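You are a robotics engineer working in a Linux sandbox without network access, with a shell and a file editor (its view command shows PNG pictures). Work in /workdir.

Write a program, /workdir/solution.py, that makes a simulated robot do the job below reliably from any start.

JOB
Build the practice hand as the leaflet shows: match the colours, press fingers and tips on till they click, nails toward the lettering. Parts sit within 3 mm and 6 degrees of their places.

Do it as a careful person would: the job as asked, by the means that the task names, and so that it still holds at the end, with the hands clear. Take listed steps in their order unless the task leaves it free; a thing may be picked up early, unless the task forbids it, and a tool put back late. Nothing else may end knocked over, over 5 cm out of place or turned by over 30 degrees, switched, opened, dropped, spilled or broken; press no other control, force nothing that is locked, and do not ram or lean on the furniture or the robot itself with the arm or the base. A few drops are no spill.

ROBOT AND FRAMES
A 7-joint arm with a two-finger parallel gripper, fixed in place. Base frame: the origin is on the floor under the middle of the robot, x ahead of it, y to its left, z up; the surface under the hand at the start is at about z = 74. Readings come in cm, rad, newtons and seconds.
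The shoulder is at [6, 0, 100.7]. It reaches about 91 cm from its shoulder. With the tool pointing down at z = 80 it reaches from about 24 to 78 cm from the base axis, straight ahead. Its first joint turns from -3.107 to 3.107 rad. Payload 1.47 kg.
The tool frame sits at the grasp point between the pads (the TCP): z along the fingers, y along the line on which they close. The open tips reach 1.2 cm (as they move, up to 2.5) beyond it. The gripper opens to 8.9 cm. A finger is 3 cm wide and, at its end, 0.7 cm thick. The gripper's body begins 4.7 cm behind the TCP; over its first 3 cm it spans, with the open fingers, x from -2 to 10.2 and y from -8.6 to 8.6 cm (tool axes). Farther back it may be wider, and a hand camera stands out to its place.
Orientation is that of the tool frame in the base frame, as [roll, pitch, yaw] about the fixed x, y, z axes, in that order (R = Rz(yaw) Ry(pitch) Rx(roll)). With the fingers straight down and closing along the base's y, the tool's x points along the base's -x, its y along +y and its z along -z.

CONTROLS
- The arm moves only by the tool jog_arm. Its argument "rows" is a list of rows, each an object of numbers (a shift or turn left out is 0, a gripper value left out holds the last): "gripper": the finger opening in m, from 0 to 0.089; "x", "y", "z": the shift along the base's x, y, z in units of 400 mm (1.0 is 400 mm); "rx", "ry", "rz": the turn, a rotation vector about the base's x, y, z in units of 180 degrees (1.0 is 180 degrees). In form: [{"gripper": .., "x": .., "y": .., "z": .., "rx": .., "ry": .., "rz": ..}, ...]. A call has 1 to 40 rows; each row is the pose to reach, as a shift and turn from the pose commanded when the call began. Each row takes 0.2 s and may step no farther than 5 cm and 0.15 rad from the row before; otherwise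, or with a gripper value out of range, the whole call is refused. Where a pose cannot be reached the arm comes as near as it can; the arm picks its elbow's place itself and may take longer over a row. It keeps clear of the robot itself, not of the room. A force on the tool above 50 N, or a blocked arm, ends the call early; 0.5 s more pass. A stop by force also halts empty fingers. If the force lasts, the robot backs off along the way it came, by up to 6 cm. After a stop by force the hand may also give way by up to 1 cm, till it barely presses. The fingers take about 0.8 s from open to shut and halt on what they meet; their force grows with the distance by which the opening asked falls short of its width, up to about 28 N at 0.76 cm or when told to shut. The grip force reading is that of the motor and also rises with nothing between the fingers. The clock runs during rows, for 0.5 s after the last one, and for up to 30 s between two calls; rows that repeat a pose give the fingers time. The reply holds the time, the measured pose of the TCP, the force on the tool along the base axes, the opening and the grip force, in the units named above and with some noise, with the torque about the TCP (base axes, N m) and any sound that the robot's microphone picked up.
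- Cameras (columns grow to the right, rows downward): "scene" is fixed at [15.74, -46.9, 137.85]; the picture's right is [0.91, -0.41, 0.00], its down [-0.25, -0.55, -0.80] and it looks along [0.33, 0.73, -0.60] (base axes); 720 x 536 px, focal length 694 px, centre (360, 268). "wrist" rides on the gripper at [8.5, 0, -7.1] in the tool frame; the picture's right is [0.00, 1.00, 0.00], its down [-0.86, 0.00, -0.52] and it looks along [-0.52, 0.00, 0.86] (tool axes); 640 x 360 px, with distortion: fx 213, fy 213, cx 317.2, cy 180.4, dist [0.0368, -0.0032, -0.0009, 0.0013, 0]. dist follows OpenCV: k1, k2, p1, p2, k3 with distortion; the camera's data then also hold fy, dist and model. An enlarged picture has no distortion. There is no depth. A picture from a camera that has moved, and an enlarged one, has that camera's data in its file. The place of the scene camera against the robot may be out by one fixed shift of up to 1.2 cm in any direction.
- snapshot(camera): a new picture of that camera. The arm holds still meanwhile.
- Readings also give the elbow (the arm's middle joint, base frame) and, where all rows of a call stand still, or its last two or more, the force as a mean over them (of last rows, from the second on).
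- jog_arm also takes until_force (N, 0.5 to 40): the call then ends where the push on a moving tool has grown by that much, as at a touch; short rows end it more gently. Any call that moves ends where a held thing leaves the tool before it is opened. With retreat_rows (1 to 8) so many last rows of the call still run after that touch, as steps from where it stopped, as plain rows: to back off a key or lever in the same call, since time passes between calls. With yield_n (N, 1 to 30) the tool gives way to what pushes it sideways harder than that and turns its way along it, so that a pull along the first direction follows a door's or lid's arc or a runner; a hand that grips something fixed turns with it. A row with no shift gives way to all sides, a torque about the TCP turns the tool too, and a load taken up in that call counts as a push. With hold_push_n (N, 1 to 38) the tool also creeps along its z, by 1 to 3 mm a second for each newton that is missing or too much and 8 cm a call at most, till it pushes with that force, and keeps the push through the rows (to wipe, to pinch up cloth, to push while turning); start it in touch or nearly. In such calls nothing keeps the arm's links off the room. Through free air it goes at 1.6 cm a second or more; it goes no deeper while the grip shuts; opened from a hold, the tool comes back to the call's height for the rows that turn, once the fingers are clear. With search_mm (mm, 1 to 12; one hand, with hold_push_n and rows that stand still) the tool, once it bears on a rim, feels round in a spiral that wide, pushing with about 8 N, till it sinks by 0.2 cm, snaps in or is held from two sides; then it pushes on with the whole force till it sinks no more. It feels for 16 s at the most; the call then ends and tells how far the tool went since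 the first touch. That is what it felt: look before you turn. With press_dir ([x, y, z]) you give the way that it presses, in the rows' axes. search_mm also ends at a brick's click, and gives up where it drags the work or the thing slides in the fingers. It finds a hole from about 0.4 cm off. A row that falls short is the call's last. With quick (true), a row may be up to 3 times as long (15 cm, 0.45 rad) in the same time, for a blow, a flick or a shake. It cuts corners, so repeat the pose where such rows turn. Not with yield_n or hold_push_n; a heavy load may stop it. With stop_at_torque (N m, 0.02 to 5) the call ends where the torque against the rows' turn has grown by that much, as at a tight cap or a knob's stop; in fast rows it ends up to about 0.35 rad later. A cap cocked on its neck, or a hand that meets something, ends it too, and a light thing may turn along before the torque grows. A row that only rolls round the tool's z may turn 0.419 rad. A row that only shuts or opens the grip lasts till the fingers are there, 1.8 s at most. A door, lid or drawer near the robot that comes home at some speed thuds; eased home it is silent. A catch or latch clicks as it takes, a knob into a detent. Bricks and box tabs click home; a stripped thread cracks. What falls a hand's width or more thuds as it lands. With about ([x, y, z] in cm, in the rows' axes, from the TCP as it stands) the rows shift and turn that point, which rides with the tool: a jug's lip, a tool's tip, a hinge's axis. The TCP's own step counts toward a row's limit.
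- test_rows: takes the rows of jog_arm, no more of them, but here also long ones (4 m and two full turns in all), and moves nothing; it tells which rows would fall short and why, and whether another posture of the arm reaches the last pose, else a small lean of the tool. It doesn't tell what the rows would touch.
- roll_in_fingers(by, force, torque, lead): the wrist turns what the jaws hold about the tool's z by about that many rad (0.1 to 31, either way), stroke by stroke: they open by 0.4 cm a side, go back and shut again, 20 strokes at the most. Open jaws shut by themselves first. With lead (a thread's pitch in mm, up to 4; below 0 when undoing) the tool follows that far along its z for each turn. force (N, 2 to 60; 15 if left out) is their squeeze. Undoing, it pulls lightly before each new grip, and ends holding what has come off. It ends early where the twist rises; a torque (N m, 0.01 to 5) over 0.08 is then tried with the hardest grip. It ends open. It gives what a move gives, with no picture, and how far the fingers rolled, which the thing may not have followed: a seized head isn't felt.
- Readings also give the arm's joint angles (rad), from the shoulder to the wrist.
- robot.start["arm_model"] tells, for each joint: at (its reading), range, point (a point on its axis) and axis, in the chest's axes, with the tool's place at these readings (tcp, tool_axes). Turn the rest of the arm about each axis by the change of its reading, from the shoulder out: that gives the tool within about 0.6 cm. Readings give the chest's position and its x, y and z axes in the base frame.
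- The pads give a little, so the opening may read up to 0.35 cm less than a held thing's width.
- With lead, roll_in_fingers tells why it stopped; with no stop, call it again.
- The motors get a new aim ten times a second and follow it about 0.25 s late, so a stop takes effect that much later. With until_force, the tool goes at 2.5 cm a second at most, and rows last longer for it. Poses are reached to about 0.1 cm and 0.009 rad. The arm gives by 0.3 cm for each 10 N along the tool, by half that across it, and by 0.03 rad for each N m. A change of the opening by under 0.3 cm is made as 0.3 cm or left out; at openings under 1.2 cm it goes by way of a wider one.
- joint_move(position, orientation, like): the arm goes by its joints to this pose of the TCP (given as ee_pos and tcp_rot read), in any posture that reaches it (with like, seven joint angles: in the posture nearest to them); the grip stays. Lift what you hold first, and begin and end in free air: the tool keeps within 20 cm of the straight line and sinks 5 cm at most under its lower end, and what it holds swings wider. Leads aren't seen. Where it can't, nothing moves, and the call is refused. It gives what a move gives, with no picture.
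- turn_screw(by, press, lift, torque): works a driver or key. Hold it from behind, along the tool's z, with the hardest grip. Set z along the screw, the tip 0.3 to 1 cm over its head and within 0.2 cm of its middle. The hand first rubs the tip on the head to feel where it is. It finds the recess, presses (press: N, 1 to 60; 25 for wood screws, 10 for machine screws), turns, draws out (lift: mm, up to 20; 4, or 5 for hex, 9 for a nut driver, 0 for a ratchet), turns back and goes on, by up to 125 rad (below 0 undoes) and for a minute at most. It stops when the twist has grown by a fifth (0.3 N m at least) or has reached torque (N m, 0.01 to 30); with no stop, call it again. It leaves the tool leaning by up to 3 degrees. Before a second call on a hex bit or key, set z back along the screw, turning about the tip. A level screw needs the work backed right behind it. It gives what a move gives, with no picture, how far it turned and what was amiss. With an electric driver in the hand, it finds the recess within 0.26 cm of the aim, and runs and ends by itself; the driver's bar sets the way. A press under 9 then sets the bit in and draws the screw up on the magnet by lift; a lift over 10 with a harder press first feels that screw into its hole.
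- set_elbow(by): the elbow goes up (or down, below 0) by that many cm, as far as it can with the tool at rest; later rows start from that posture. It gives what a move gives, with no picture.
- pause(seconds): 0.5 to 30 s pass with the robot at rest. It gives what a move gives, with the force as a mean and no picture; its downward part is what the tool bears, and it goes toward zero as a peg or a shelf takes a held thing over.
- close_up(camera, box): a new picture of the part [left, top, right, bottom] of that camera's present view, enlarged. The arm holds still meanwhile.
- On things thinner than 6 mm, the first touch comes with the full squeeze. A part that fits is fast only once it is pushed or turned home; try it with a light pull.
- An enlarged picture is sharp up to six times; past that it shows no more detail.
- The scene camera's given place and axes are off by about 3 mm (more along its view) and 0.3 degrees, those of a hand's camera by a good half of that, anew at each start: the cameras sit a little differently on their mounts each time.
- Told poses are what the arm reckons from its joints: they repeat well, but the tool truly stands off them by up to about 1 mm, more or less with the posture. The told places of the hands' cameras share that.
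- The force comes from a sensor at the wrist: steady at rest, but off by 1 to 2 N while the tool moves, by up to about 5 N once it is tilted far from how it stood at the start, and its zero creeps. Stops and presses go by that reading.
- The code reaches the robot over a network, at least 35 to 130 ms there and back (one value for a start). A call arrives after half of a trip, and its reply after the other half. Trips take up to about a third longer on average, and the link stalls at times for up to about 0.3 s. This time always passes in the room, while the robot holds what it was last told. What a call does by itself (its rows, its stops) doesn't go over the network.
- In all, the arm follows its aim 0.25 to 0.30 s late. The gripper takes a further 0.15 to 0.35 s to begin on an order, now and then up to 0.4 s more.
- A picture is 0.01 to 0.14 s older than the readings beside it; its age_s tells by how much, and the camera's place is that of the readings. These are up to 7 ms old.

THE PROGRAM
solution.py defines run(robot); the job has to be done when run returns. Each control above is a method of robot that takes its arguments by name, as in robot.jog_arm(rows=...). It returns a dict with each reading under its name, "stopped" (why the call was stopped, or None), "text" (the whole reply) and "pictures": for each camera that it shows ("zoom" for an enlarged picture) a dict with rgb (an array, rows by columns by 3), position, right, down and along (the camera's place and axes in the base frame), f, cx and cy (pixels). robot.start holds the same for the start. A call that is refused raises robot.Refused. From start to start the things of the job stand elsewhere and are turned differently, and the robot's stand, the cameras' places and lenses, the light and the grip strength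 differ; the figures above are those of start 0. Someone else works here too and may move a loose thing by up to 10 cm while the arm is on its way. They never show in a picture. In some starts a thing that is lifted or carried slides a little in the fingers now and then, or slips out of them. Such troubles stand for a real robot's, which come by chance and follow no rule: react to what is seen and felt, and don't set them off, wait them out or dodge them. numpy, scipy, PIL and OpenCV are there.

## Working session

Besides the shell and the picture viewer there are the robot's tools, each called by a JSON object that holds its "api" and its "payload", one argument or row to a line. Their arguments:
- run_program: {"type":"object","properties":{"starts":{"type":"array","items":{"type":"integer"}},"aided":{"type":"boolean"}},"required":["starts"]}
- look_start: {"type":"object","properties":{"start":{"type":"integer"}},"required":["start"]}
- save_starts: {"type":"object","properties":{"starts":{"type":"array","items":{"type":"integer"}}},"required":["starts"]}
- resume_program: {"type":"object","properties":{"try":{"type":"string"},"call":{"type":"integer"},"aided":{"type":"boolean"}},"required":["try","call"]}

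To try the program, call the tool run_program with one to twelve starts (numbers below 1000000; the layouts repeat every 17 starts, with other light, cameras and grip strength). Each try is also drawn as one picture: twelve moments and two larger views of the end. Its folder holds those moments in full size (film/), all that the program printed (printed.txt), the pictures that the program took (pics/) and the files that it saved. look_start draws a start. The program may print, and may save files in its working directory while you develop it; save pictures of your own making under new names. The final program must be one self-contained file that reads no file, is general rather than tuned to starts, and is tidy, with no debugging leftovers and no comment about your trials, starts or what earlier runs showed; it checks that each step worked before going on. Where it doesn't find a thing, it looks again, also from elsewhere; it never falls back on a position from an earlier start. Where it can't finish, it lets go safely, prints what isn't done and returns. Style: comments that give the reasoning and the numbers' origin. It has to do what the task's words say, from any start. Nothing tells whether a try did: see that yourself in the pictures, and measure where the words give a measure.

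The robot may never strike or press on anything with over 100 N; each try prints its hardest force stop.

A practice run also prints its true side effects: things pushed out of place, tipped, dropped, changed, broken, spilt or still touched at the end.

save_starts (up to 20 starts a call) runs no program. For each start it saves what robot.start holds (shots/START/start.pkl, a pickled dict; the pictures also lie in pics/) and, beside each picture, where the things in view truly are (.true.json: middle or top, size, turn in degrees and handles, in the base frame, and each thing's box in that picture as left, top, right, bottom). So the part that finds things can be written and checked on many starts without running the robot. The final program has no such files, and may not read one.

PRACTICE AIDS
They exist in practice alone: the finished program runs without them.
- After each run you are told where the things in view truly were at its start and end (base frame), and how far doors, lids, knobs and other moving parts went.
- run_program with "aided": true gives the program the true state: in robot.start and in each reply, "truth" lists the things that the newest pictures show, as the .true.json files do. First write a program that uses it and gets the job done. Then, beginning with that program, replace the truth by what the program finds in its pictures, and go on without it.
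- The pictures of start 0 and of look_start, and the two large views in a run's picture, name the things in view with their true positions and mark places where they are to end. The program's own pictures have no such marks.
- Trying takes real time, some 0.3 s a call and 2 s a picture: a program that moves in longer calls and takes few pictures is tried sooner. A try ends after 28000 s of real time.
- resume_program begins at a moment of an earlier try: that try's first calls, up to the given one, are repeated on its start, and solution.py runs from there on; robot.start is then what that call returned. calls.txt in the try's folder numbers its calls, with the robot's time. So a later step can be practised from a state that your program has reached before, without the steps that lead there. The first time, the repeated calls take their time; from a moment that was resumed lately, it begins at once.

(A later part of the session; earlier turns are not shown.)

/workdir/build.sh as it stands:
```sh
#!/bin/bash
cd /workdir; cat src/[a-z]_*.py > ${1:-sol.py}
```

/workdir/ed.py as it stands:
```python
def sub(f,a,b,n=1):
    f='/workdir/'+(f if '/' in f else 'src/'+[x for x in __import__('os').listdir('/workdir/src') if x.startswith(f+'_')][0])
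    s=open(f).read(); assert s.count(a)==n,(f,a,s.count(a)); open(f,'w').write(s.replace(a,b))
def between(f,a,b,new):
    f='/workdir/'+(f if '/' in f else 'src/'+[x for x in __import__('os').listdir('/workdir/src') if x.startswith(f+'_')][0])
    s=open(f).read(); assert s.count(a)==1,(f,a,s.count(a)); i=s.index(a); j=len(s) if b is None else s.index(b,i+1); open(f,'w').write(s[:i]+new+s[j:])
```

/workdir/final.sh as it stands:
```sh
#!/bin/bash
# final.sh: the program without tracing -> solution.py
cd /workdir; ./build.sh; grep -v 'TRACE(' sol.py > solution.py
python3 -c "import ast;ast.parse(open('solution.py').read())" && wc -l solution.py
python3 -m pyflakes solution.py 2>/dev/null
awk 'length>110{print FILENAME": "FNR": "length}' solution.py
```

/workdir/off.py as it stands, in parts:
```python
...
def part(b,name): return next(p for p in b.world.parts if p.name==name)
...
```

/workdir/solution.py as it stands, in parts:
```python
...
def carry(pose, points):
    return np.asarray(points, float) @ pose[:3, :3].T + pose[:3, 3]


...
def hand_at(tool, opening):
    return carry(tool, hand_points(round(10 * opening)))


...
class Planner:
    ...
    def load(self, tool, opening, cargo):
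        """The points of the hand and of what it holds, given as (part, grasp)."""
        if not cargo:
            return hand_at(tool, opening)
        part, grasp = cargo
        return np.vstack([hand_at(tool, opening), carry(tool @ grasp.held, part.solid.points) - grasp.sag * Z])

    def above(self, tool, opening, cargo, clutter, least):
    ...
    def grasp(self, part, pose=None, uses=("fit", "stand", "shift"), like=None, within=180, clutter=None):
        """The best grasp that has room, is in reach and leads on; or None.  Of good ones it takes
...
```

```bash
cd /workdir && cat src/d_find.py && sed -n 124,230p src/g_room.py && sed -n 250,268p src/h_plan.py
```

```text
# ---------------------------------------------------------------- recognising the parts

class Part:
    """A part of the kit and what is known about it."""

    def __init__(self, kind, colour, solid):
        self.kind, self.colour, self.solid = kind, colour, solid
        self.name = f"{colour} {kind}" if colour else kind
        self.digit = kind in ("finger", "tip")      # round, and it clicks home
        self.pose = None          # where it was last seen; None while it is not known
        self.last = None          # the place at which it was lost from sight or from the jaws
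        self.covered = False      # a search has failed: it may lie under another till its turn comes
        self.built = False        # on its post or peg
        self.home = False         # felt to be all the way down, and heard to click if it should
        self.right = False        # seen on its seat after that
        self.misses = []          # tool poses at which taking it or setting it down has failed
        self.doubts = 0           # how often it has seemed to slide in the jaws
        self.jams = 0             # how often it has failed to go on
        self.presses = 0          # how often it has been pressed without going home
        # Points just within each piece: they must show the piece's colour from any side.
        self.probes = {}
        for own, corners in zip(solid.colours, solid.corners):
            if own:
                extremes = corners[np.unique(np.argmax(block(*[(-1, 0, 1)] * 3) @ corners.T, axis=1))]
                self.probes.setdefault(own, []).extend(0.85 * extremes + 0.15 * corners.mean(0))

    def centre(self, pose=None):
        return carry(self.pose if pose is None else pose, self.solid.middle)

    def forget(self):
        self.pose, self.last, self.covered = None, self.centre(), False


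def make_parts():
    """The parts in the order of the leaflet."""
    def both(colours):
        return ([Part("finger", c, finger_solid(c)) for c in colours]
                + [Part("tip", c, tip_solid(c)) for c in colours])
    return ([Part("base", None, base_solid()), Part("ring", None, ring_solid()),
             Part("palm", None, palm_solid())] + both(COLOURS[:1]) + both(COLOURS[1:]))


def resting(part, guess, height_known=0.5, pitch_known=0.15):
    """A prior for a part at rest about as guessed: upright on the flat, or lying, perhaps
    with one end on a pin or on a board's edge."""
    level = part.kind != "ring" and angle(guess[:3, 2], Z) < 30
    up, height = inverse(guess)[:3, :3] @ Z, part.centre(guess)[2]

    def prior(pose):
        lean = pose[:2, 2] / 0.003 if level else (pose[2, :3] - up) / [0.5, 0.5, pitch_known]
        return np.append(lean, (part.centre(pose)[2] - height) / height_known)
    return prior


def likeness(part, poses, view):
    """A quick test of many poses: how well the probes show their colours."""
    poses, score = np.array(poses), 0.0
    any_own = np.max([view.share(colour) for colour in part.probes], axis=0)
    for colour, probes in part.probes.items():
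        pixels = view.project(np.einsum("nij,pj->npi", poses[:, :3, :3], probes) + poses[:, None, :3, 3])
        # A piece may hide another, so any colour of the part earns half.
        shown = (view.read(view.share(colour), pixels) + view.read(any_own, pixels)) / 2
        share = 1.0 if colour == "skin" else 0.6 / max(len(part.probes) - 1, 1)
        score = score + share * np.mean(shown * view.shows(pixels), axis=1)
    return score / (1.6 if "skin" in part.probes else 0.6)


def patches(view, colour, z, least, most, known=()):
    """A colour's patches as points on the level z: those of a fitting area (cm2) that the known
    things don't account for.  A peg has the colour of a nail, and would pass for one."""
    for pixels in view.blobs(colour, 6):
        points = view.on_level(pixels, z)
        middle = points.mean(0)
        ray = unit(middle - view.eye)
        area = len(pixels) * (ray @ view.pose[:3, 2]) / view.scale(middle) ** 2
        if least <= area <= most and ray[2] < -0.3:
            rays = view.rays(pixels[::len(pixels) // 50 + 1])
            if np.mean(first_met(known, view.eye, rays)[1] == colour) < 0.5:
                yield points


def anchored(poses, anchor, view, pixel):
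    """The poses, moved level so that their anchor point shows at a pixel."""
    poses = np.array(poses)
    anchors = poses[:, :3] @ np.append(anchor, 1)
    poses[:, :3, 3] += view.on_level(pixel, anchors[:, 2:]) - anchors
    return poses


def guesses(part, view, floor, others):
    """Groups of poses for a part on the level floor, a group for each mark of it in a view."""
    headings = range(0, 360, 15)
    if part.kind == "finger":
        anchor = (FINGER_LENGTH[part.colour] + PEG_HEIGHT / 2) * Z
        for points in patches(view, part.colour, floor + 1, 0.08, 1.6, others):
            pixel = view.project(points).mean(0)
            yield anchored([upright(floor * Z, 0)], anchor, view, pixel)
            yield anchored([lying((floor + 0.95) * Z, h) for h in headings], anchor, view, pixel)
    elif part.kind == "tip":
        for points in patches(view, part.colour, floor + 1, 0.08, 4.5, others):
            pixel = view.project(points).mean(0)
            for lies, rolls in ((False, [0]), (True, [75, 105, 135]), (True, [-75, -105, -135]),
                                (True, [0, 40, -40, 180])):
                poses = [lying((floor + 0.9) * Z, h, roll) if lies else upright(floor * Z, h)
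                         for h in headings for roll in rolls]
                # The whole nail may show, or just its free end.
                yield [p for z in (2.2, 2.5, 2.8, 3.1) for p in anchored(poses, [0, -0.8, z], view, pixel)]
    elif part.kind == "palm":
        for colour, (x, z) in PALM_PEGS.items():
            anchor = [x, 0, z + PEG_HEIGHT / 2]
            for points in patches(view, colour, floor + 5, 0.08, 1.6, others):
                pixel = view.project(points).mean(0)
                yield anchored([upright(floor * Z, h) for h in range(0, 360, 5)], anchor, view, pixel)
                yield anchored([lying((floor + 1.4) * Z, h, roll) for h in range(0, 360, 5)
                                for roll in (0, 180)], anchor, view, pixel)
    elif part.kind == "ring":
        for points in patches(view, "gold", floor + 1, 6, 35):
            for more in (0, 45, 90, 135):
                yield [upright([*points.mean(0)[:2], floor], long_axis(points) + more)]
    else:
        for points in patches(view, "black", floor + 1, 70, 220):
            yield [upright([*points.mean(0)[:2], floor], long_axis(points))]


def long_axis(points):
    return heading(np.linalg.eigh(np.cov(points[:, :2].T))[1][:, 1])


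def hidden(point, view, others, slack):
    """Whether a point is out of a view, or lies more than slack behind something else."""
    depth = first_met([*others, *view.hand], view.eye, unit(point - view.eye)[None])[0][0]
    return depth < np.linalg.norm(point - view.eye) - slack or not view.shows(view.project(point), 5)


def overlaps(part, pose, others):
    """Whether a part at a pose would lie within other things."""
    probes = carry(pose, next(iter(part.probes.values())))
    return any(solid.contains(at, probes).mean() > 0.3 for solid, at in others)


# The paints' hues in the pictures, good to 15 degrees (green to 30): the direction of (u, v)
# from a point between grey and skin.  Skin, wood and board lie within 0.45 of that point.
HUES, PALE = dict(red=2, orange=54, green=135, blue=-129, purple=-67), (0.2, 0.1)


def miscoloured(part, pose, views, others):
    """Whether a nail or a peg plainly has the colour of another.  At its rim red passes for
    orange, and blue for purple: only the most strongly coloured fifth of it counts."""
    tints = []
    for view in views if part.colour else ():
        corners = view.project(carry(pose, part.probes[part.colour]))
        pixels = block(*np.linspace(corners.min(0), corners.max(0), 15).T, (0,))[:, :2]
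        met = first_met([(part.solid, pose), *others, *view.hand], view.eye, view.rays(pixels))[1]
        ratios = -np.diff(np.log(view.read(view.rgb, pixels[None])[0] + 6))
        tints.extend(ratios[(met == part.colour) & view.shows(pixels)] - PALE)
    if len(tints) < 20:
        return False
    tint = np.mean(sorted(tints, key=np.linalg.norm)[-len(tints) // 5:], axis=0)
    nearest = min(HUES, key=lambda colour: abs(wrap(HUES[colour] - heading(tint))))
    return np.linalg.norm(tint) > 0.45 and nearest != part.colour


def in_sight(part, view, others):
    """Whether a view shows enough of a part to tell if it is still there."""
    probes = carry(part.pose, np.vstack(list(part.probes.values())))
    probes = probes[::len(probes) // 20 + 1]
    return (view.scale(part.centre()) > 9 and view.shows(view.project(probes), 8).all()
            and np.mean([hidden(probe, view, others, 0.5) for probe in probes]) < 0.3)


def search(part, views, floor, others=()):
    """Poses at which the views show a part, as (quality, pose), the best first."""
    def plausible(pose):
        return not (overlaps(part, pose, others) or miscoloured(part, pose, views, others))

    tries = []
    for view in views:
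        for poses in guesses(part, view, floor, others):
            scores = likeness(part, poses, view)
            if scores.max() < 0.55:
                continue
            # It may have fallen onto the base, or onto the ring or the lying palm.
            best = poses[scores.argmax()]
            sight = part.centre(best) - view.eye
            for pose in (shift(rise * sight / sight[2]) @ best for rise in (0, 1.3, 2.8)):
                if not (overlaps(part, pose, others)
                        or hidden(part.centre(pose), view, others, part.solid.radius)):
                    tries.append((scores.max(), pose, view))
                    break
    tries.sort(key=lambda t: -t[0])
    fits, begun = [], []
    for _, pose, view in tries:
        if len(begun) < 10 and not any(alike(part, pose, other, 0.4, 12) for other in begun):
            begun.append(pose)
            prior = resting(part, pose)
            pose, quality = fit(part.solid, pose, [view], prior, others, (0.6, 0.5, 0.35, 0.2))
            if quality > 0.3 and plausible(pose):
                fits.append((quality, pose, prior))
    fits.sort(key=lambda t: -t[0])
    found, begun = [], []
    for _, pose, prior in fits:
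        if len(begun) < 4 and not any(alike(part, pose, other, 0.3, 10) for other in begun):
            begun.append(pose)
            pose, quality = fit(part.solid, pose, views, prior, others)
            if plausible(pose):
                found.append((quality, pose))
    return sorted(found, key=lambda t: -t[0])


def alike(part, a, b, cm, degrees):
    """Whether two poses of a part are the same within limits, as far as its shape tells."""
    across = angle(a[:3, 0], b[:3, 0])
    across = dict(finger=0, ring=min(across, 180 - across)).get(part.kind, across)
    return (np.linalg.norm(part.centre(a) - part.centre(b)) < cm
            and max(angle(a[:3, 2], b[:3, 2]), across) < degrees)


# ---------------------------------------------------------------- recognising the rest

def roughness(pose, points, views, colour=None):
    """The fine contrast at some points of a thing, relative to its brightness there; nan where
    no view shows them all (in the colour, if one is given)."""
    seen = []
    for view in views:
        pixels = view.project(carry(pose, points))[None]
        scale = view.scale(carry(pose, points[0]))
        if scale > 8 and view.shows(pixels, 2).all() and (
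                colour is None or view.read(view.share(colour), pixels).mean() > 0.85):
            grey = view.rgb[..., 1]
            fine, coarse = (view.read(cv2.blur(grey, (int(1 + cm * scale),) * 2), pixels)
                            for cm in (0.1, 1.0))
            seen.append(np.std(fine - coarse) / (coarse.mean() + 20))
    return np.mean(seen) if seen else np.nan


def lettering(base, views):
    """How much more print the base shows on its -y side than on the other; 0 if not seen."""
    strip = block(np.arange(-2.7, 2.7, 0.1), np.arange(-4.8, -3.2, 0.1), (BASE_SIZE[2],))
    near_side, far_side = (roughness(base @ turn(Z, yaw), strip, views) for yaw in (0, 180))
    return np.nan_to_num(near_side - far_side)


def flat(guess, height_known):
    """A prior for a thing that stands flat at about the guess's height."""
    return lambda pose: np.append(pose[:2, 2] / 0.002, (pose[2, 3] - guess[2, 3]) / height_known)


def find_boards(views, level):
    """The poses of the two boards, up to half a turn; None for one that is not seen."""
    fits = []
    for view in views:
        for points in patches(view, "board", level + BOARD_THICK, 120, 600):
            middle, _, yaw = cv2.minAreaRect(points[:, :2].astype(np.float32))
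            for which, more in itertools.product((0, 1), (0, 90)):
                guess = upright([*middle, level], yaw + more)
                pose, quality = fit(board_solid(BOARDS[which][0]), guess, [view], flat(guess, 0.05),
                                    reaches=(2, 1.5, 1, 0.6, 0.4))
                fits.append((quality, which, pose))
    found = [None, None]
    for quality, which, pose in sorted(fits, key=lambda t: -t[0]):
        other = found[1 - which]
        if quality > 0.45 and found[which] is None and (other is None or apart(other, pose) > 15):
            found[which] = pose
    return found


def face_pins(board, pose, views):
    """The board's pose or the half-turned one, whichever has its pins where some show."""
    _, places, _, height = board
    spot = block(np.linspace(-0.6, 0.6, 9), np.linspace(-0.6, 0.6, 9), (BOARD_THICK + height / 2,))

    def evidence(pose):      # a plain board is rough by about 0.01, one with a pin by 0.08
        return np.nansum([min(roughness(pose @ shift(x, y, 0), spot, views, "board"), 0.07) - 0.04
                          for x, y in places])
    return max(pose, pose @ turn(Z, 180), key=evidence)


def find_leaflet(views, base):
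    """The leaflet's pose, from its white face with wood before it and beside it; or None."""
    solid = leaflet_solid()
    inside = [(x, 0.45 * up, 0.89 * up) for x in np.linspace(-19.5, 19.5, 9) for up in (1.5, 3)]
    before = [(x, -1.5, 0) for x in np.linspace(-19.5, 19.5, 9)]
    beside = [(x, 0.45 * up, 0.89 * up) for x in (-23, 23) for up in (1, 3, 5)]
    places = base[:3, 3] + block(np.arange(-46, 47, 1.5), np.arange(-46, 47, 1.5), (0,))
    best = (0.0, None)
    for yaw in range(0, 360, 4):
        axes = turn(Z, yaw)[:3, :3]
        away = (places - base[:3, 3]) @ axes
        ahead = places[(away[:, 1] > 7) & (away[:, 1] < 35) & (np.abs(away[:, 0]) < 25)]
        score = 1.0
        for colour, probes in (("white", inside), ("wood", before), ("wood", beside)):
            pixels = [view.project(ahead[:, None] + probes @ axes.T) for view in views]
            seen = sum(view.shows(p) for view, p in zip(views, pixels))
            shown = sum(view.read(view.share(colour), p) * view.shows(p) for view, p in zip(views, pixels))
            score = score * np.mean((shown + 0.1) / (seen + 0.2), axis=1)
        best = max(best, (score.max(), upright(ahead[score.argmax()], yaw)), key=lambda t: t[0])
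    if best[0] > 0.4:
        return fit(solid, best[1], views, flat(best[1], 0.05), reaches=(1.5, 1, 0.6))[0]
        return sorted((part for part in away if away[part] < within), key=away.get)

    def inside(self, points):
        """How far points lie within the part of the table that is safe to use: the boards lie side
        by side along its front, with 40 cm of it to either side and 7 cm before them."""
        first, second = (pose[:3, 3] for _, pose in self.boards)
        around = carry(turn(Z, heading(first - second)), block((-20, 20), (-3, 3), (0,)))
        corners = np.vstack([carry(pose, solid.points) + more
                             for solid, pose in self.boards for more in around])
        edges = ConvexHull(corners[:, :2]).equations
        return -np.max(points[..., :2] @ edges[:, :2].T + edges[:, 2], axis=-1)

    def floor(self, points):
        """The height of what a part would lie on at each point: table, board or base."""
        heights = np.full(np.shape(points)[:-1], self.level)
        for solid, pose in self.boards:
            on = np.all(np.abs(carry(inverse(pose), points)[..., :2]) < solid.points.max(0)[:2], axis=-1)
            heights = np.where(on, self.level + BOARD_THICK, heights)
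        if self.base.pose is not None:
            out = np.linalg.norm(carry(inverse(self.base.pose), points)[..., :2] / BASE_SIZE[:2], axis=-1)
            dome = np.interp(out, (0.4, 1), (BASE_CROWN, BASE_SIZE[2]))
            heights = np.where(out < 1, self.level + dome, heights)
        return heights

    def gap(self, part, pose):
        """How far a part at a pose is over the floor.  One that stands or lies level rests on
        what is under its middle; one that leans, on whatever it meets first."""
        points = carry(pose, part.solid.points)
        leans = LEVEL < abs(pose[2, 2]) < np.sqrt(1 - LEVEL ** 2)
        return np.min(points[:, 2] - self.floor(points if leans else part.centre(pose)))

    def settle(self, part, pose, eye):
        """A loose part's pose, slid along the line of sight till it rests on the floor."""
        sight = part.centre(pose) - eye
        poses = [shift(rise * sight / sight[2]) @ pose for rise in sorted(np.arange(-2, 2, 0.1), key=abs)]
        return min(poses, key=lambda pose: max(0.15, abs(self.gap(part, pose))))

    def on_floor(self, part, pose, cm=np.inf):
        """A prior for a loose part within so many cm of a pose.  Pictures from above tell its
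        height and its pitch far worse than the floor does, unless it lies on other things."""
        centre, level = part.centre(pose), part.digit and abs(pose[2, 2]) < LEVEL
        if level:       # its taper lets the far end down by 1 to 3 degrees
            pitch = unit(np.cross(Z, pose[:3, 2])) * (pose[2, 2] + 0.03)
            pose = nudge(pose, np.append([0, 0, 0], pitch), centre)
        gap = self.gap(part, pose)
        known = 0.25 if abs(gap) > 0.4 else 0.04 if pose[2, 2] > 0.99 else 0.08
        rests = resting(part, shift(-gap * (gap < 0.4) * Z) @ pose, known, 0.04 if level else 0.15)
        return lambda new: np.append(rests(new), (part.centre(new) - centre)[:2] / cm)

    def on_seat(self, part, cm, yaw=1.0):
        """A prior for a part that is built in, within so many cm and degrees of yaw of where it
        was last seen.  Its height is that of its seat."""
        guess = part.pose.copy()
        guess[2, 3] = self.level if part is self.base else self.seat(part)[2, 3]
        lean = dict(base=0.05, ring=0.2, palm=0.3).get(part.kind, 0.6)
        return near(guess, [cm, cm, 0.03], [lean, lean, yaw])

    def host(self, part):
        """What a part goes onto."""
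        if part.kind == "tip":
            return next(p for p in self.parts if p.kind == "finger" and p.colour == part.colour)
        return self.palm if part.kind == "finger" else self.base

    def move(self, part, pose):
        """Notes a part's new pose; what is built onto it goes along."""
        for other in self.parts[1:]:
            if other.built and part.built and self.host(other) is part:
                self.move(other, pose @ inverse(part.pose) @ other.pose)
        part.pose = pose

    def loosen(self, part):
        """Notes that a part is off its seat, and with it what was built onto it."""
        part.built = part.home = part.right = False
        part.presses = 0
        part.forget()
        for other in self.parts[1:]:
            if other.built and self.host(other) is part:
                self.loosen(other)

    def askew(self, part):
        """By how many degrees a tip's nail is turned from the lettering."""
        return heading((inverse(self.base.pose) @ part.pose)[:3, 0]) * (part.kind == "tip")

    def depth(self, part):
        """How far the post or the peg stands up from a part's seat."""
        ring = POST[2] - BASE_CROWN
        return dict(ring=ring, palm=ring - RING_SIZE[2]).get(part.kind, PEG_HEIGHT)

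    def peg_top(self, part):
        return carry(self.seat(part), self.depth(part) * Z)

    def seat(self, part):
        """The pose that a part is to have, on its host as that stands now."""
        if part.kind in ("ring", "palm"):
            return self.base.pose @ shift(0, 0, BASE_CROWN + RING_SIZE[2] * (part.kind == "palm"))
        palm = self.palm.pose if self.palm.built else self.seat(self.palm)
        x, z = PALM_PEGS[part.colour]
        seat = palm @ shift(x, 0, z)
        if part.kind == "tip":
            finger = self.host(part)
            top = (finger.pose if finger.built else seat) @ shift(0, 0, FINGER_LENGTH[part.colour])
            seat = frame(seat[:3, :3], top[:3, 3])
        return seat
            even = np.linspace(0, marks[-1], int(marks[-1]) + 2)[1:-1]
            track = np.column_stack([np.interp(even, marks, column) for column in track.T])
            ways.append(poses(track[:, 0], track[:, 1:]) + [goal])
        for way in sorted(ways, key=lambda way: sum(tool[2, 3] - self.world.level for tool in way)):
            angles = first
            for tool in way:
                angles, before = self.posture(tool, clutter, angles, 0.2), angles
                if angles is None or np.abs(angles - before).max() > 0.5:
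                    break
            else:
                return way

    def viewpoint(self, target, yaw, slant, distance, off, clutter, cargo=None, screens=()):
        """A free pose and posture with the camera at a distance from a target, as near as may be
        to a yaw and to a slant of its line of sight (toward the camera's side).  That line runs
        at least off degrees from the fingers' direction, and past the screens."""
        wishes = itertools.product(range(-180, 180, 15), (0, 12, 24, 36, 48, -12, -24, -36, -48), (0, 5, 11))
        best = (np.inf, None)
        for cost, turned, slanted, more in sorted(
```

```bash
cd /workdir && ./final.sh && grep -n -i -E 'trace|debug|truth|open\(|pickle|trial|TODO' solution.py; grep -n -i -E '#.*(start|run |tried)' solution.py; grep -n 'print(' solution.py; md5sum solution.py; cp solution.py /workdir/view/final_v1.py
```

```text
2498 solution.py
solution.py: 1422: 111
2391:        was, trials = tip.pose, [(yaw, self.CLEAR, 0) for yaw in (0, 60, -60, 120, -120, 180)]
2392:        for yaw, least, spare in trials + [(0, 0.5, 4)]:
1885:                print(f"Looking from elsewhere: {trouble}")
2472:                print(f"Trying again: {trouble}")
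2487:                print(f"While withdrawing: {trouble}")
2495:        print(f"Giving up: {trouble}")
2498:    print("Not done: " + ", ".join(undone) if undone else "The hand is built.")
facf4b9c85d817fc29d9b7ecfb166e0c  solution.py
```

```bash
cd /workdir && sed -n 1420,1423p solution.py && cat > /tmp/e.py <<'EOF'
from ed import *
sub('j',"was, trials = tip.pose, [(yaw, self.CLEAR, 0)","was, turns = tip.pose, [(yaw, self.CLEAR, 0)")
sub('j',"in trials + [(0, 0.5, 4)]","in turns + [(0, 0.5, 4)]")
sub('h',"""        return np.vstack([hand_at(tool, opening), carry(tool @ grasp.held, part.solid.points) - grasp.sag * Z])
""","""        held = carry(tool @ grasp.held, part.solid.points) - grasp.sag * Z
        return np.vstack([hand_at(tool, opening), held])
""")
EOF
./x /tmp/e.py && ./final.sh && md5sum solution.py && cp solution.py /workdir/view/final_v1.py
cat > /workdir/chk.py <<'EOF'
# checks the "truly, at the end" lines pasted on stdin
import re,sys
EOF
ls runs/065_start355
```

```text
            return hand_at(tool, opening)
        part, grasp = cargo
        return np.vstack([hand_at(tool, opening), carry(tool @ grasp.held, part.solid.points) - grasp.sag * Z])

2499 solution.py
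cc4781c1cd1df05f0ea4e2043882b2b3  solution.py
calls.txt
film
film.png
fits
log.txt
ov
pics
printed.txt
solution.py
start.pkl
state
```

{"api": "run_program", "payload": {
  "starts": [500,501,502,503,504,505,506,507,508,509,510,511],
  "aided": false
}}

```text
start 500: the program ran to its end; ended at 1055 s after 965 calls; force stops 0; side effects: none; picture: runs/066_start500/film.png
truly, at the start (base frame, cm): hand base middle [18.9, 54.6, 76.7], turned -130.0 degrees; wrist ring middle [2.0, 65.0, 75.5], turned 128.0 degrees; plastic palm middle [13.2, 70.3, 79.8], turned -67.0 degrees; plastic thumb middle [52.1, 33.7, 75.0], turned 59.0 degrees; red nailed fingertip middle [47.5, 30.2, 74.9], turned 93.0 degrees; orange pegged finger middle [29.8, 36.2, 75.7], turned -39.0 degrees; orange nailed fingertip middle [31.3, 28.7, 75.6], turned 80.0 degrees; green pegged finger middle [21.7, 42.7, 75.3], turned -105.0 degrees; green nailed fingertip middle [36.2, 22.4, 74.8], turned -48.0 degrees; blue pegged finger middle [40.9, 35.2, 75.7], turned -62.0 degrees; blue nailed fingertip middle [29.2, 41.9, 76.6], turned -45.0 degrees; purple pegged finger middle [36.1, 45.7, 75.6], turned 142.0 degrees; purple nailed fingertip middle [25.0, 35.5, 75.5], turned -134.0 degrees; parts board middle [5.4, 70.8, 75.2], turned -52.0 degrees
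truly, at the end (base frame, cm): hand base middle [18.9, 54.6, 76.7], turned -130.0 degrees; wrist ring middle [18.9, 54.7, 76.5], turned -130.0 degrees; plastic palm middle [19.8, 55.7, 82.2], turned -130.0 degrees; plastic thumb middle [22.9, 59.4, 84.5], turned 68.0 degrees; red nailed fingertip middle [22.9, 59.4, 86.8], turned -129.0 degrees; orange pegged finger middle [21.0, 57.2, 88.9], turned 9.0 degrees; orange nailed fingertip middle [21.0, 57.2, 92.2], turned -129.0 degrees; green pegged finger middle [19.6, 55.5, 89.5], turned -126.0 degrees; green nailed fingertip middle [19.6, 55.6, 93.4], turned -128.0 degrees; blue pegged finger middle [18.2, 53.8, 89.1], turned -60.0 degrees; blue nailed fingertip middle [18.1, 53.9, 92.7], turned -128.0 degrees; purple pegged finger middle [16.8, 52.2, 88.2], turned -107.0 degrees; purple nailed fingertip middle [16.7, 52.2, 90.8], turned -128.0 degrees; practice hand leaflet middle [38.9, 75.4, 87.3], turned -44.0 degrees; parts board middle [5.4, 70.8, 75.2], turned -52.0 degrees
Trying again: the ring has slipped from the jaws
Trying again: the red finger has slipped from the jaws
Trying again: the orange tip has slipped from the jaws
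The hand is built.

start 501: the program ran to its end; ended at 1427 s after 1155 calls; force stops 0; side effects: none; picture: runs/066_start501/film.png
truly, at the start (base frame, cm): hand base middle [20.3, 59.5, 76.7], turned -50.0 degrees; wrist ring middle [-4.1, 77.3, 75.3], turned -175.0 degrees; plastic palm middle [10.8, 72.1, 79.8], turned 17.0 degrees; plastic thumb middle [38.8, 40.9, 75.9], turned 113.0 degrees; red nailed fingertip middle [40.5, 33.2, 75.7], turned -147.0 degrees; orange pegged finger middle [52.1, 34.5, 74.9], turned 57.0 degrees; orange nailed fingertip middle [35.1, 45.3, 75.6], turned -147.0 degrees; green pegged finger middle [25.5, 43.5, 75.7], turned 76.0 degrees; green nailed fingertip middle [44.5, 25.5, 74.8], turned 8.0 degrees; blue pegged finger middle [43.0, 37.7, 75.7], turned 31.0 degrees; blue nailed fingertip middle [27.3, 31.4, 75.6], turned 45.0 degrees; purple pegged finger middle [47.3, 30.1, 74.8], turned -160.0 degrees; purple nailed fingertip middle [37.5, 37.4, 75.5], turned 82.0 degrees; parts board middle [3.9, 71.1, 75.2], turned -45.0 degrees
truly, at the end (base frame, cm): hand base middle [20.3, 59.6, 76.7], turned -50.0 degrees; wrist ring middle [20.4, 59.6, 76.5], turned -50.0 degrees; plastic palm middle [19.5, 60.6, 82.2], turned -50.0 degrees; plastic thumb middle [16.3, 64.3, 84.5], turned -144.0 degrees; red nailed fingertip middle [16.3, 64.2, 86.8], turned -47.0 degrees; orange pegged finger middle [18.2, 62.1, 88.9], turned -32.0 degrees; orange nailed fingertip middle [18.2, 62.0, 92.2], turned -48.0 degrees; green pegged finger middle [19.6, 60.4, 89.5], turned -39.0 degrees; green nailed fingertip middle [19.6, 60.4, 93.4], turned -49.0 degrees; blue pegged finger middle [21.1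, 58.7, 89.1], turned -2.0 degrees; blue nailed fingertip middle [21.0, 58.7, 92.7], turned -49.0 degrees; purple pegged finger middle [22.5, 57.0, 88.2], turned -29.0 degrees; purple nailed fingertip middle [22.4, 57.0, 90.8], turned -49.0 degrees; practice hand leaflet middle [34.8, 78.5, 87.3], turned -54.0 degrees; parts board middle [3.9, 71.1, 75.2], turned -45.0 degrees
Trying again: the ring has slipped from the jaws
Trying again: the ring is not on its seat
Trying again: the ring has slipped from the jaws
Trying again: the green tip has slid in the jaws
Trying again: the green tip has slid in the jaws
Trying again: the blue tip has slipped from the jaws
Trying again: the purple tip has slipped from the jaws
The hand is built.

start 502: the program ran to its end; ended at 1105 s after 963 calls; force stops 0; side effects: none; picture: runs/066_start502/film.png
truly, at the start (base frame, cm): hand base middle [10.4, 55.2, 76.7], turned -26.0 degrees; wrist ring middle [-6.2, 73.3, 75.5], turned 51.0 degrees; plastic palm middle [11.3, 73.3, 79.8], turned 125.0 degrees; plastic thumb middle [48.2, 36.8, 75.0], turned 143.0 degrees; red nailed fingertip middle [25.1, 37.7, 75.7], turned -51.0 degrees; orange pegged finger middle [45.9, 39.6, 74.9], turned -22.0 degrees; orange nailed fingertip middle [39.2, 32.5, 74.8], turned 174.0 degrees; green pegged finger middle [27.8, 47.7, 75.7], turned 86.0 degrees; green nailed fingertip middle [38.7, 38.7, 75.6], turned 74.0 degrees; blue pegged finger middle [37.0, 27.4, 74.9], turned 44.0 degrees; blue nailed fingertip middle [14.6, 35.4, 74.8], turned 73.0 degrees; purple pegged finger middle [42.3, 32.4, 74.8], turned -110.0 degrees; purple nailed fingertip middle [33.4, 43.6, 75.5], turned 104.0 degrees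; parts board middle [31.8, 43.1, 74.8], turned -45.0 degrees; practice hand leaflet middle [40.1, 74.3, 87.3], turned -42.0 degrees
truly, at the end (base frame, cm): hand base middle [10.4, 55.2, 76.7], turned -26.0 degrees; wrist ring middle [10.4, 55.2, 76.5], turned 152.0 degrees; plastic palm middle [9.1, 55.8, 82.2], turned -25.0 degrees; plastic thumb middle [4.8, 57.8, 84.5], turned 51.0 degrees; red nailed fingertip middle [4.7, 57.8, 86.9], turned -25.0 degrees; orange pegged finger middle [7.4, 56.6, 88.9], turned 175.0 degrees; orange nailed fingertip middle [7.4, 56.6, 92.2], turned -25.0 degrees; green pegged finger middle [9.4, 55.7, 89.5], turned -71.0 degrees; green nailed fingertip middle [9.4, 55.6, 93.4], turned -26.0 degrees; blue pegged finger middle [11.4, 54.8, 89.1], turned 100.0 degrees; blue nailed fingertip middle [11.4, 54.7, 92.7], turned -25.0 degrees; purple pegged finger middle [13.4, 53.8, 88.2], turned 53.0 degrees; purple nailed fingertip middle [13.4, 53.8, 90.8], turned -26.0 degrees
Trying again: too little room to take the red tip that way
Trying again: the orange tip has slid in the jaws
The hand is built.

start 503: the program ran to its end; ended at 1162 s after 989 calls; force stops 0; side effects: none; picture: runs/066_start503/film.png
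truly, at the start (base frame, cm): hand base middle [49.0, 26.0, 76.7], turned -17.0 degrees; wrist ring middle [41.5, 40.4, 75.5], turned 145.0 degrees; plastic palm middle [44.3, 53.2, 79.8], turned 87.0 degrees; plastic thumb middle [45.0, -0.8, 75.8], turned -57.0 degrees; red nailed fingertip middle [57.0, -10.9, 74.9], turned 12.0 degrees; orange pegged finger middle [50.6, 2.4, 75.9], turned 96.0 degrees; orange nailed fingertip middle [44.7, -8.1, 74.9], turned -120.0 degrees; green pegged finger middle [45.6, 14.3, 74.9], turned -86.0 degrees; green nailed fingertip middle [51.3, -9.7, 74.8], turned 147.0 degrees; blue pegged finger middle [53.1, -5.7, 75.7], turned -107.0 degrees; blue nailed fingertip middle [35.9, 6.7, 75.6], turned -17.0 degrees; purple pegged finger middle [55.9, 0.2, 75.6], turned -128.0 degrees; purple nailed fingertip middle [37.2, -2.2, 75.5], turned 138.0 degrees; parts board middle [48.0, 3.0, 74.8], turned -90.0 degrees
truly, at the end (base frame, cm): hand base middle [49.0, 26.0, 76.7], turned -17.0 degrees; wrist ring middle [48.9, 26.1, 76.5], turned 163.0 degrees; plastic palm middle [47.7, 26.5, 82.2], turned -17.0 degrees; plastic thumb middle [43.1, 27.9, 84.5], turned -80.0 degrees; red nailed fingertip middle [43.1, 27.8, 86.9], turned -17.0 degrees; orange pegged finger middle [45.8, 27.0, 88.9], turned -142.0 degrees; orange nailed fingertip middle [45.8, 27.0, 92.2], turned -19.0 degrees; green pegged finger middle [47.9, 26.4, 89.5], turned -14.0 degrees; green nailed fingertip middle [47.9, 26.3, 93.4], turned -19.0 degrees; blue pegged finger middle [50.0, 25.7, 89.1], turned 149.0 degrees; blue nailed fingertip middle [50.0, 25.7, 92.7], turned -19.0 degrees; purple pegged finger middle [52.1, 25.1, 88.2], turned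 -125.0 degrees; purple nailed fingertip middle [52.1, 25.0, 90.8], turned -19.0 degrees; practice hand leaflet middle [75.6, 33.0, 87.3], turned -99.0 degrees; parts board middle [44.4, 46.9, 75.2], turned -93.0 degrees; parts board middle [48.0, 3.0, 74.8], turned -90.0 degrees
Trying again: the blue finger has slipped from the jaws
Trying again: the purple tip has slipped from the jaws
The hand is built.

start 504: the program ran to its end; ended at 1092 s after 946 calls; force stops 0; side effects: none; picture: runs/066_start504/film.png
truly, at the start (base frame, cm): hand base middle [48.7, 22.3, 76.7], turned 166.0 degrees; wrist ring middle [39.2, 39.3, 75.3], turned -35.0 degrees; plastic palm middle [49.5, 49.9, 79.8], turned 157.0 degrees; plastic thumb middle [43.7, -3.8, 75.8], turned -105.0 degrees; red nailed fingertip middle [57.7, -17.4, 74.9], turned -62.0 degrees; orange pegged finger middle [50.9, -2.1, 75.7], turned 98.0 degrees; orange nailed fingertip middle [47.1, -13.8, 74.8], turned -97.0 degrees; green pegged finger middle [59.6, 5.6, 75.7], turned -29.0 degrees; green nailed fingertip middle [55.2, -14.2, 74.9], turned 169.0 degrees; blue pegged finger middle [56.7, -11.5, 75.7], turned 1.0 degrees; blue nailed fingertip middle [33.6, 4.5, 74.9], turned -88.0 degrees; purple pegged finger middle [47.3, -3.9, 75.7], turned 173.0 degrees; purple nailed fingertip middle [42.9, -17.5, 74.8], turned -149.0 degrees; parts board middle [48.0, -2.0, 74.8], turned -90.0 degrees
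truly, at the end (base frame, cm): hand base middle [48.7, 22.3, 76.7], turned 166.0 degrees; wrist ring middle [48.7, 22.4, 76.5], turned 166.0 degrees; plastic palm middle [50.0, 22.0, 82.2], turned 166.0 degrees; plastic thumb middle [54.7, 20.9, 84.5], turned 102.0 degrees; red nailed fingertip middle [54.7, 20.9, 86.8], turned 166.0 degrees; orange pegged finger middle [51.9, 21.6, 88.9], turned -104.0 degrees; orange nailed fingertip middle [51.9, 21.6, 92.2], turned 169.0 degrees; green pegged finger middle [49.8, 22.1, 89.5], turned -153.0 degrees; green nailed fingertip middle [49.8, 22.2, 93.4], turned 167.0 degrees; blue pegged finger middle [47.6, 22.6, 89.1], turned -58.0 degrees; blue nailed fingertip middle [47.7, 22.7, 92.7], turned 169.0 degrees; purple pegged finger middle [45.5, 23.2, 88.2], turned -94.0 degrees; purple nailed fingertip middle [45.5, 23.2, 90.8], turned 168.0 degrees; practice hand leaflet middle [75.6, 16.3, 87.3], turned -93.0 degrees; parts board middle [50.3, 42.1, 75.2], turned -91.0 degrees; parts board middle [48.0, -2.0, 74.8], turned -90.0 degrees
Trying again: too little room to take the red tip that way
The hand is built.

start 505: the program ran to its end; ended at 1134 s after 924 calls; force stops 0; side effects: none; picture: runs/066_start505/film.png
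truly, at the start (base frame, cm): hand base middle [13.8, 55.1, 76.7], turned 83.0 degrees; wrist ring middle [-0.9, 61.3, 75.5], turned -55.0 degrees; plastic palm middle [-0.6, 75.4, 79.8], turned -35.0 degrees; plastic thumb middle [37.9, 37.9, 75.8], turned 168.0 degrees; red nailed fingertip middle [24.6, 40.1, 76.6], turned -45.0 degrees; orange pegged finger middle [38.2, 25.4, 74.9], turned -88.0 degrees; orange nailed fingertip middle [34.5, 51.6, 75.6], turned -47.0 degrees; green pegged finger middle [27.7, 31.6, 75.7], turned 65.0 degrees; green nailed fingertip middle [42.9, 34.4, 74.8], turned 25.0 degrees; blue pegged finger middle [44.5, 40.8, 75.5], turned 24.0 degrees; blue nailed fingertip middle [34.2, 59.6, 74.9], turned 93.0 degrees; purple pegged finger middle [50.0, 40.0, 74.8], turned -176.0 degrees; purple nailed fingertip middle [40.3, 31.9, 74.7], turned 34.0 degrees; parts board middle [31.8, 43.1, 74.8], turned -45.0 degrees
truly, at the end (base frame, cm): hand base middle [13.8, 55.1, 76.7], turned 83.0 degrees; wrist ring middle [13.8, 55.0, 76.5], turned -97.0 degrees; plastic palm middle [13.7, 53.7, 82.2], turned 83.0 degrees; plastic thumb middle [13.1, 48.9, 84.5], turned -23.0 degrees; red nailed fingertip middle [13.1, 48.9, 86.9], turned 80.0 degrees; orange pegged finger middle [13.4, 51.8, 88.9], turned -79.0 degrees; orange nailed fingertip middle [13.5, 51.8, 92.2], turned 82.0 degrees; green pegged finger middle [13.7, 54.0, 89.5], turned -116.0 degrees; green nailed fingertip middle [13.7, 54.0, 93.4], turned 84.0 degrees; blue pegged finger middle [14.0, 56.2, 89.1], turned -64.0 degrees; blue nailed fingertip middle [14.0, 56.2, 92.7], turned 82.0 degrees; purple pegged finger middle [14.2, 58.4, 88.2], turned -79.0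 degrees; purple nailed fingertip middle [14.2, 58.4, 90.8], turned 83.0 degrees; parts board middle [31.8, 43.1, 74.8], turned -45.0 degrees; parts board middle [0.4, 72.9, 75.2], turned -50.0 degrees; practice hand leaflet middle [37.2, 76.5, 87.3], turned -45.0 degrees
Trying again: too little room to take the purple tip that way
The hand is built.

start 506: the program ran to its end; ended at 1447 s after 1228 calls; force stops 0; side effects: none; picture: runs/066_start506/film.png
truly, at the start (base frame, cm): hand base middle [23.3, 57.8, 76.7], turned 156.0 degrees; wrist ring middle [24.3, 80.1, 75.3], turned 122.0 degrees; plastic palm middle [0.0, 66.9, 75.5], turned 164.0 degrees; plastic thumb middle [53.7, 42.0, 75.0], turned -70.0 degrees; red nailed fingertip middle [52.1, 37.3, 74.9], turned -71.0 degrees; orange pegged finger middle [37.0, 46.1, 75.7], turned -24.0 degrees; orange nailed fingertip middle [41.9, 42.5, 75.6], turned 120.0 degrees; green pegged finger middle [37.0, 35.8, 75.7], turned -31.0 degrees; green nailed fingertip middle [58.1, 40.3, 74.8], turned 75.0 degrees; blue pegged finger middle [60.1, 44.7, 74.9], turned 111.0 degrees; blue nailed fingertip middle [39.0, 53.9, 75.6], turned 178.0 degrees; purple pegged finger middle [32.2, 41.7, 75.6], turned 127.0 degrees; purple nailed fingertip middle [44.4, 44.5, 75.5], turned -60.0 degrees
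truly, at the end (base frame, cm): hand base middle [23.3, 57.8, 76.7], turned 156.0 degrees; wrist ring middle [23.4, 57.8, 76.5], turned 155.0 degrees; plastic palm middle [24.6, 57.2, 82.2], turned 155.0 degrees; plastic thumb middle [29.0, 55.2, 84.5], turned 145.0 degrees; red nailed fingertip middle [29.0, 55.3, 86.8], turned 156.0 degrees; orange pegged finger middle [26.3, 56.4, 88.9], turned 64.0 degrees; orange nailed fingertip middle [26.4, 56.5, 92.2], turned 154.0 degrees; green pegged finger middle [24.3, 57.4, 89.5], turned 29.0 degrees; green nailed fingertip middle [24.4, 57.4, 93.4], turned 155.0 degrees; blue pegged finger middle [22.3, 58.3, 89.1], turned 111.0 degrees; blue nailed fingertip middle [22.4, 58.3, 92.7], turned 155.0 degrees; purple pegged finger middle [20.3, 59.2, 88.2], turned -13.0 degrees; purple nailed fingertip middle [20.4, 59.2, 90.8], turned 155.0 degrees; parts board middle [42.4, 46.7, 74.8], turned -45.0 degrees
Trying again: the purple finger has moved
The hand is built.

start 507: the program ran to its end; ended at 1032 s after 915 calls; force stops 0; side effects: none; picture: runs/066_start507/film.png
truly, at the start (base frame, cm): hand base middle [22.0, 55.9, 76.7], turned 39.0 degrees; wrist ring middle [9.1, 63.3, 75.5], turned 130.0 degrees; plastic palm middle [2.2, 70.8, 79.8], turned 26.0 degrees; plastic thumb middle [48.4, 30.5, 75.0], turned -67.0 degrees; red nailed fingertip middle [44.6, 33.2, 74.9], turned -63.0 degrees; orange pegged finger middle [41.0, 41.3, 75.7], turned -10.0 degrees; orange nailed fingertip middle [46.6, 45.3, 75.6], turned -35.0 degrees; green pegged finger middle [33.4, 52.1, 75.5], turned -177.0 degrees; green nailed fingertip middle [31.2, 37.3, 75.6], turned 170.0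 degrees; blue pegged finger middle [54.2, 36.9, 74.9], turned 59.0 degrees; blue nailed fingertip middle [39.6, 55.1, 75.6], turned 51.0 degrees; purple pegged finger middle [37.0, 44.9, 75.6], turned -20.0 degrees; purple nailed fingertip middle [34.5, 39.0, 75.5], turned -102.0 degrees; parts board middle [38.9, 43.1, 74.8], turned -45.0 degrees
truly, at the end (base frame, cm): hand base middle [22.0, 55.9, 76.7], turned 39.0 degrees; wrist ring middle [21.9, 55.9, 76.5], turned -141.0 degrees; plastic palm middle [20.9, 55.0, 82.2], turned 39.0 degrees; plastic thumb middle [17.1, 52.0, 84.5], turned -62.0 degrees; red nailed fingertip middle [17.2, 52.0, 86.8], turned 38.0 degrees; orange pegged finger middle [19.4, 53.8, 88.9], turned -66.0 degrees; orange nailed fingertip middle [19.4, 53.8, 92.2], turned 38.0 degrees; green pegged finger middle [21.1, 55.2, 89.5], turned -170.0 degrees; green nailed fingertip middle [21.1, 55.2, 93.4], turned 39.0 degrees; blue pegged finger middle [22.8, 56.6, 89.1], turned -87.0 degrees; blue nailed fingertip middle [22.8, 56.6, 92.7], turned 39.0 degrees; purple pegged finger middle [24.5, 58.0, 88.2], turned 19.0 degrees; purple nailed fingertip middle [24.6, 58.0, 90.8], turned 39.0 degrees; practice hand leaflet middle [41.5, 77.8, 87.3], turned -49.0 degrees; parts board middle [38.9, 43.1, 74.8], turned -45.0 degrees; parts board middle [10.2, 75.2, 75.2], turned -54.0 degrees
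The hand is built.

start 508: the program ran to its end; ended at 1145 s after 1030 calls; force stops 0; side effects: none; picture: runs/066_start508/film.png
truly, at the start (base frame, cm): hand base middle [21.9, 52.8, 76.7], turned -79.0 degrees; wrist ring middle [17.1, 76.7, 75.5], turned -111.0 degrees; plastic palm middle [12.1, 83.0, 79.8], turned -149.0 degrees; plastic thumb middle [60.7, 35.2, 75.0], turned 180.0 degrees; red nailed fingertip middle [34.4, 32.5, 75.7], turned 79.0 degrees; orange pegged finger middle [50.2, 31.0, 74.9], turned -52.0 degrees; orange nailed fingertip middle [46.4, 47.4, 75.6], turned 26.0 degrees; green pegged finger middle [45.8, 52.6, 75.7], turned -92.0 degrees; green nailed fingertip middle [44.8, 36.2, 75.6], turned 104.0 degrees; blue pegged finger middle [49.6, 25.4, 74.9], turned 139.0 degrees; blue nailed fingertip middle [28.2, 41.7, 74.8], turned -149.0 degrees; purple pegged finger middle [48.9, 21.0, 74.8], turned -97.0 degrees; purple nailed fingertip middle [54.3, 33.4, 74.7], turned 94.0 degrees; parts board middle [42.4, 39.6, 74.8], turned -45.0 degrees
truly, at the end (base frame, cm): hand base middle [21.9, 52.8, 76.7], turned -79.0 degrees; wrist ring middle [21.9, 52.9, 76.5], turned 101.0 degrees; plastic palm middle [21.6, 54.2, 82.2], turned -79.0 degrees; plastic thumb middle [20.7, 58.9, 84.5], turned -2.0 degrees; red nailed fingertip middle [20.6, 58.9, 86.8], turned -78.0 degrees; orange pegged finger middle [21.3, 56.1, 88.9], turned 122.0 degrees; orange nailed fingertip middle [21.2, 56.1, 92.2], turned -77.0 degrees; green pegged finger middle [21.7, 53.9, 89.5], turned -35.0 degrees; green nailed fingertip middle [21.7, 53.9, 93.4], turned -77.0 degrees; blue pegged finger middle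 [22.1, 51.8, 89.1], turned -88.0 degrees; blue nailed fingertip middle [22.1, 51.8, 92.7], turned -78.0 degrees; purple pegged finger middle [22.6, 49.6, 88.2], turned 47.0 degrees; purple nailed fingertip middle [22.5, 49.6, 90.8], turned -78.0 degrees; parts board middle [11.0, 71.1, 75.2], turned -45.0 degrees; practice hand leaflet middle [45.5, 75.0, 87.3], turned -43.0 degrees; parts board middle [42.4, 39.6, 74.8], turned -45.0 degrees
The hand is built.

start 509: the program ran to its end; ended at 1003 s after 860 calls; force stops 0; side effects: none; picture: runs/066_start509/film.png
truly, at the start (base frame, cm): hand base middle [18.1, 61.5, 76.7], turned 89.0 degrees; wrist ring middle [1.2, 70.1, 75.5], turned 160.0 degrees; plastic palm middle [-3.7, 78.1, 79.8], turned 66.0 degrees; plastic thumb middle [32.1, 40.1, 75.8], turned -136.0 degrees; red nailed fingertip middle [24.6, 40.1, 76.6], turned -45.0 degrees; orange pegged finger middle [39.3, 39.4, 75.7], turned -140.0 degrees; orange nailed fingertip middle [45.3, 38.7, 74.8], turned 139.0 degrees; green pegged finger middle [22.7, 28.6, 74.9], turned 29.0 degrees; green nailed fingertip middle [28.8, 35.9, 76.6], turned -45.0 degrees; blue pegged finger middle [40.0, 30.4, 74.9], turned -9.0 degrees; blue nailed fingertip middle [30.2, 53.8, 75.6], turned -57.0 degrees; purple pegged finger middle [35.5, 50.4, 75.6], turned 53.0 degrees; purple nailed fingertip middle [28.5, 45.1, 75.5], turned -89.0 degrees; parts board middle [0.4, 74.6, 75.2], turned -45.0 degrees; parts board middle [31.8, 43.1, 74.8], turned -45.0 degrees
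truly, at the end (base frame, cm): hand base middle [18.1, 61.5, 76.7], turned 89.0 degrees; wrist ring middle [18.1, 61.5, 76.5], turned 88.0 degrees; plastic palm middle [18.1, 60.2, 82.2], turned 89.0 degrees; plastic thumb middle [18.0, 55.3, 84.5], turned -17.0 degrees; red nailed fingertip middle [18.0, 55.3, 86.8], turned 87.0 degrees; orange pegged finger middle [18.1, 58.2, 88.9], turned 113.0 degrees; orange nailed fingertip middle [18.1, 58.2, 92.2], turned 88.0 degrees; green pegged finger middle [18.1, 60.4, 89.5], turned 107.0 degrees; green nailed fingertip middle [18.2, 60.4, 93.4], turned 90.0 degrees; blue pegged finger middle [18.2, 62.6, 89.1], turned 41.0 degrees; blue nailed fingertip middle [18.2, 62.6, 92.7], turned 87.0 degrees; purple pegged finger middle [18.2, 64.8, 88.2], turned 34.0 degrees; purple nailed fingertip middle [18.3, 64.8, 90.8], turned 89.0 degrees; practice hand leaflet middle [33.7, 80.7, 87.3], turned -45.0 degrees; parts board middle [0.4, 74.6, 75.2], turned -45.0 degrees; parts board middle [31.8, 43.1, 74.8], turned -45.0 degrees
The hand is built.

start 510: the program ran to its end; ended at 1144 s after 1000 calls; force stops 0; side effects: none; picture: runs/066_start510/film.png
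truly, at the start (base frame, cm): hand base middle [44.6, 25.9, 76.7], turned -130.0 degrees; wrist ring middle [55.6, 42.6, 75.5], turned 13.0 degrees; plastic palm middle [54.2, 54.1, 79.8], turned -83.0 degrees; plastic thumb middle [52.5, 1.3, 75.8], turned -46.0 degrees; red nailed fingertip middle [48.2, -0.4, 75.7], turned 47.0 degrees; orange pegged finger middle [39.0, 1.1, 75.7], turned 152.0 degrees; orange nailed fingertip middle [49.1, -5.4, 75.6], turned -12.0 degrees; green pegged finger middle [54.8, 7.4, 75.7], turned -150.0 degrees; green nailed fingertip middle [50.5, -11.2, 74.9], turned 48.0 degrees; blue pegged finger middle [55.8, -3.0, 77.7], turned -90.0 degrees; blue nailed fingertip middle [42.8, 11.8, 75.6], turned 88.0 degrees; purple pegged finger middle [50.8, 6.0, 76.7], turned -90.0 degrees; purple nailed fingertip middle [55.1, -13.2, 74.7], turned 38.0 degrees; parts board middle [48.0, 47.5, 75.2], turned -90.0 degrees; practice hand leaflet middle [74.7, 16.5, 87.3], turned -83.0 degrees; parts board middle [48.0, 3.0, 74.8], turned -90.0 degrees
truly, at the end (base frame, cm): hand base middle [44.6, 25.9, 76.7], turned -130.0 degrees; wrist ring middle [44.7, 25.9, 76.5], turned -130.0 degrees; plastic palm middle [45.6, 26.9, 82.2], turned -132.0 degrees; plastic thumb middle [48.8, 30.6, 84.5], turned 120.0 degrees; red nailed fingertip middle [48.7, 30.6, 86.8], turned -130.0 degrees; orange pegged finger middle [46.8, 28.4, 88.9], turned 139.0 degrees; orange nailed fingertip middle [46.8, 28.4, 92.2], turned -131.0 degrees; green pegged finger middle [45.4, 26.7, 89.5], turned -5.0 degrees; green nailed fingertip middle [45.3, 26.8, 93.4], turned -130.0 degrees; blue pegged finger middle [43.9, 25.1, 89.1], turned -28.0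 degrees; blue nailed fingertip middle [43.9, 25.1, 92.7], turned -131.0 degrees; purple pegged finger middle [42.5, 23.4, 88.2], turned -55.0 degrees; purple nailed fingertip middle [42.4, 23.5, 90.8], turned -130.0 degrees; parts board middle [48.0, 47.5, 75.2], turned -90.0 degrees; practice hand leaflet middle [74.7, 16.5, 87.3], turned -83.0 degrees; parts board middle [48.0, 3.0, 74.8], turned -90.0 degrees
Trying again: the red tip has slipped from the jaws
Trying again: the green tip has slipped from the jaws
Trying again: the green tip has slipped from the jaws
The hand is built.

start 511: the program ran to its end; ended at 1281 s after 1106 calls; force stops 0; side effects: none; picture: runs/066_start511/film.png
truly, at the start (base frame, cm): hand base middle [8.2, 61.0, 76.7], turned 159.0 degrees; wrist ring middle [-6.7, 71.1, 75.5], turned -23.0 degrees; plastic palm middle [-0.3, 77.1, 79.8], turned 138.0 degrees; plastic thumb middle [36.4, 37.0, 75.0], turned -64.0 degrees; red nailed fingertip middle [29.4, 42.1, 75.7], turned -114.0 degrees; orange pegged finger middle [22.6, 46.1, 75.7], turned 67.0 degrees; orange nailed fingertip middle [34.8, 51.0, 75.6], turned 64.0 degrees; green pegged finger middle [21.8, 57.1, 74.9], turned 114.0 degrees; green nailed fingertip middle [23.6, 40.1, 75.6], turned -78.0 degrees; blue pegged finger middle [36.0, 31.2, 74.9], turned 18.0 degrees; blue nailed fingertip middle [16.3, 41.5, 75.6], turned -23.0 degrees; purple pegged finger middle [43.8, 42.2, 74.8], turned -8.0 degrees; purple nailed fingertip middle [39.5, 39.6, 74.8], turned 148.0 degrees
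truly, at the end (base frame, cm): hand base middle [8.2, 61.0, 76.7], turned 159.0 degrees; wrist ring middle [8.2, 60.9, 76.5], turned 158.0 degrees; plastic palm middle [9.5, 60.5, 82.2], turned 159.0 degrees; plastic thumb middle [14.0, 58.7, 84.5], turned 170.0 degrees; red nailed fingertip middle [14.0, 58.8, 86.9], turned 159.0 degrees; orange pegged finger middle [11.3, 59.8, 88.9], turned 100.0 degrees; orange nailed fingertip middle [11.3, 59.8, 92.2], turned 156.0 degrees; green pegged finger middle [9.2, 60.6, 89.5], turned 112.0 degrees; green nailed fingertip middle [9.2, 60.6, 93.4], turned 159.0 degrees; blue pegged finger middle [7.2, 61.4, 89.1], turned 36.0 degrees; blue nailed fingertip middle [7.2, 61.4, 92.7], turned 158.0 degrees; purple pegged finger middle [5.1, 62.2, 88.2], turned 71.0 degrees; purple nailed fingertip middle [5.1, 62.2, 90.8], turned 160.0 degrees; parts board middle [28.3, 46.7, 74.8], turned -45.0 degrees; practice hand leaflet middle [29.1, 82.1, 87.3], turned -41.0 degrees; parts board middle [-3.2, 78.1, 75.2], turned -45.0 degrees
Trying again: too little room to take the orange tip that way
Trying again: too little room to take the orange tip that way
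Trying again: the green tip has slipped from the jaws
Trying again: the blue tip has slipped from the jaws
Trying again: the purple tip has slipped from the jaws
The hand is built.
```

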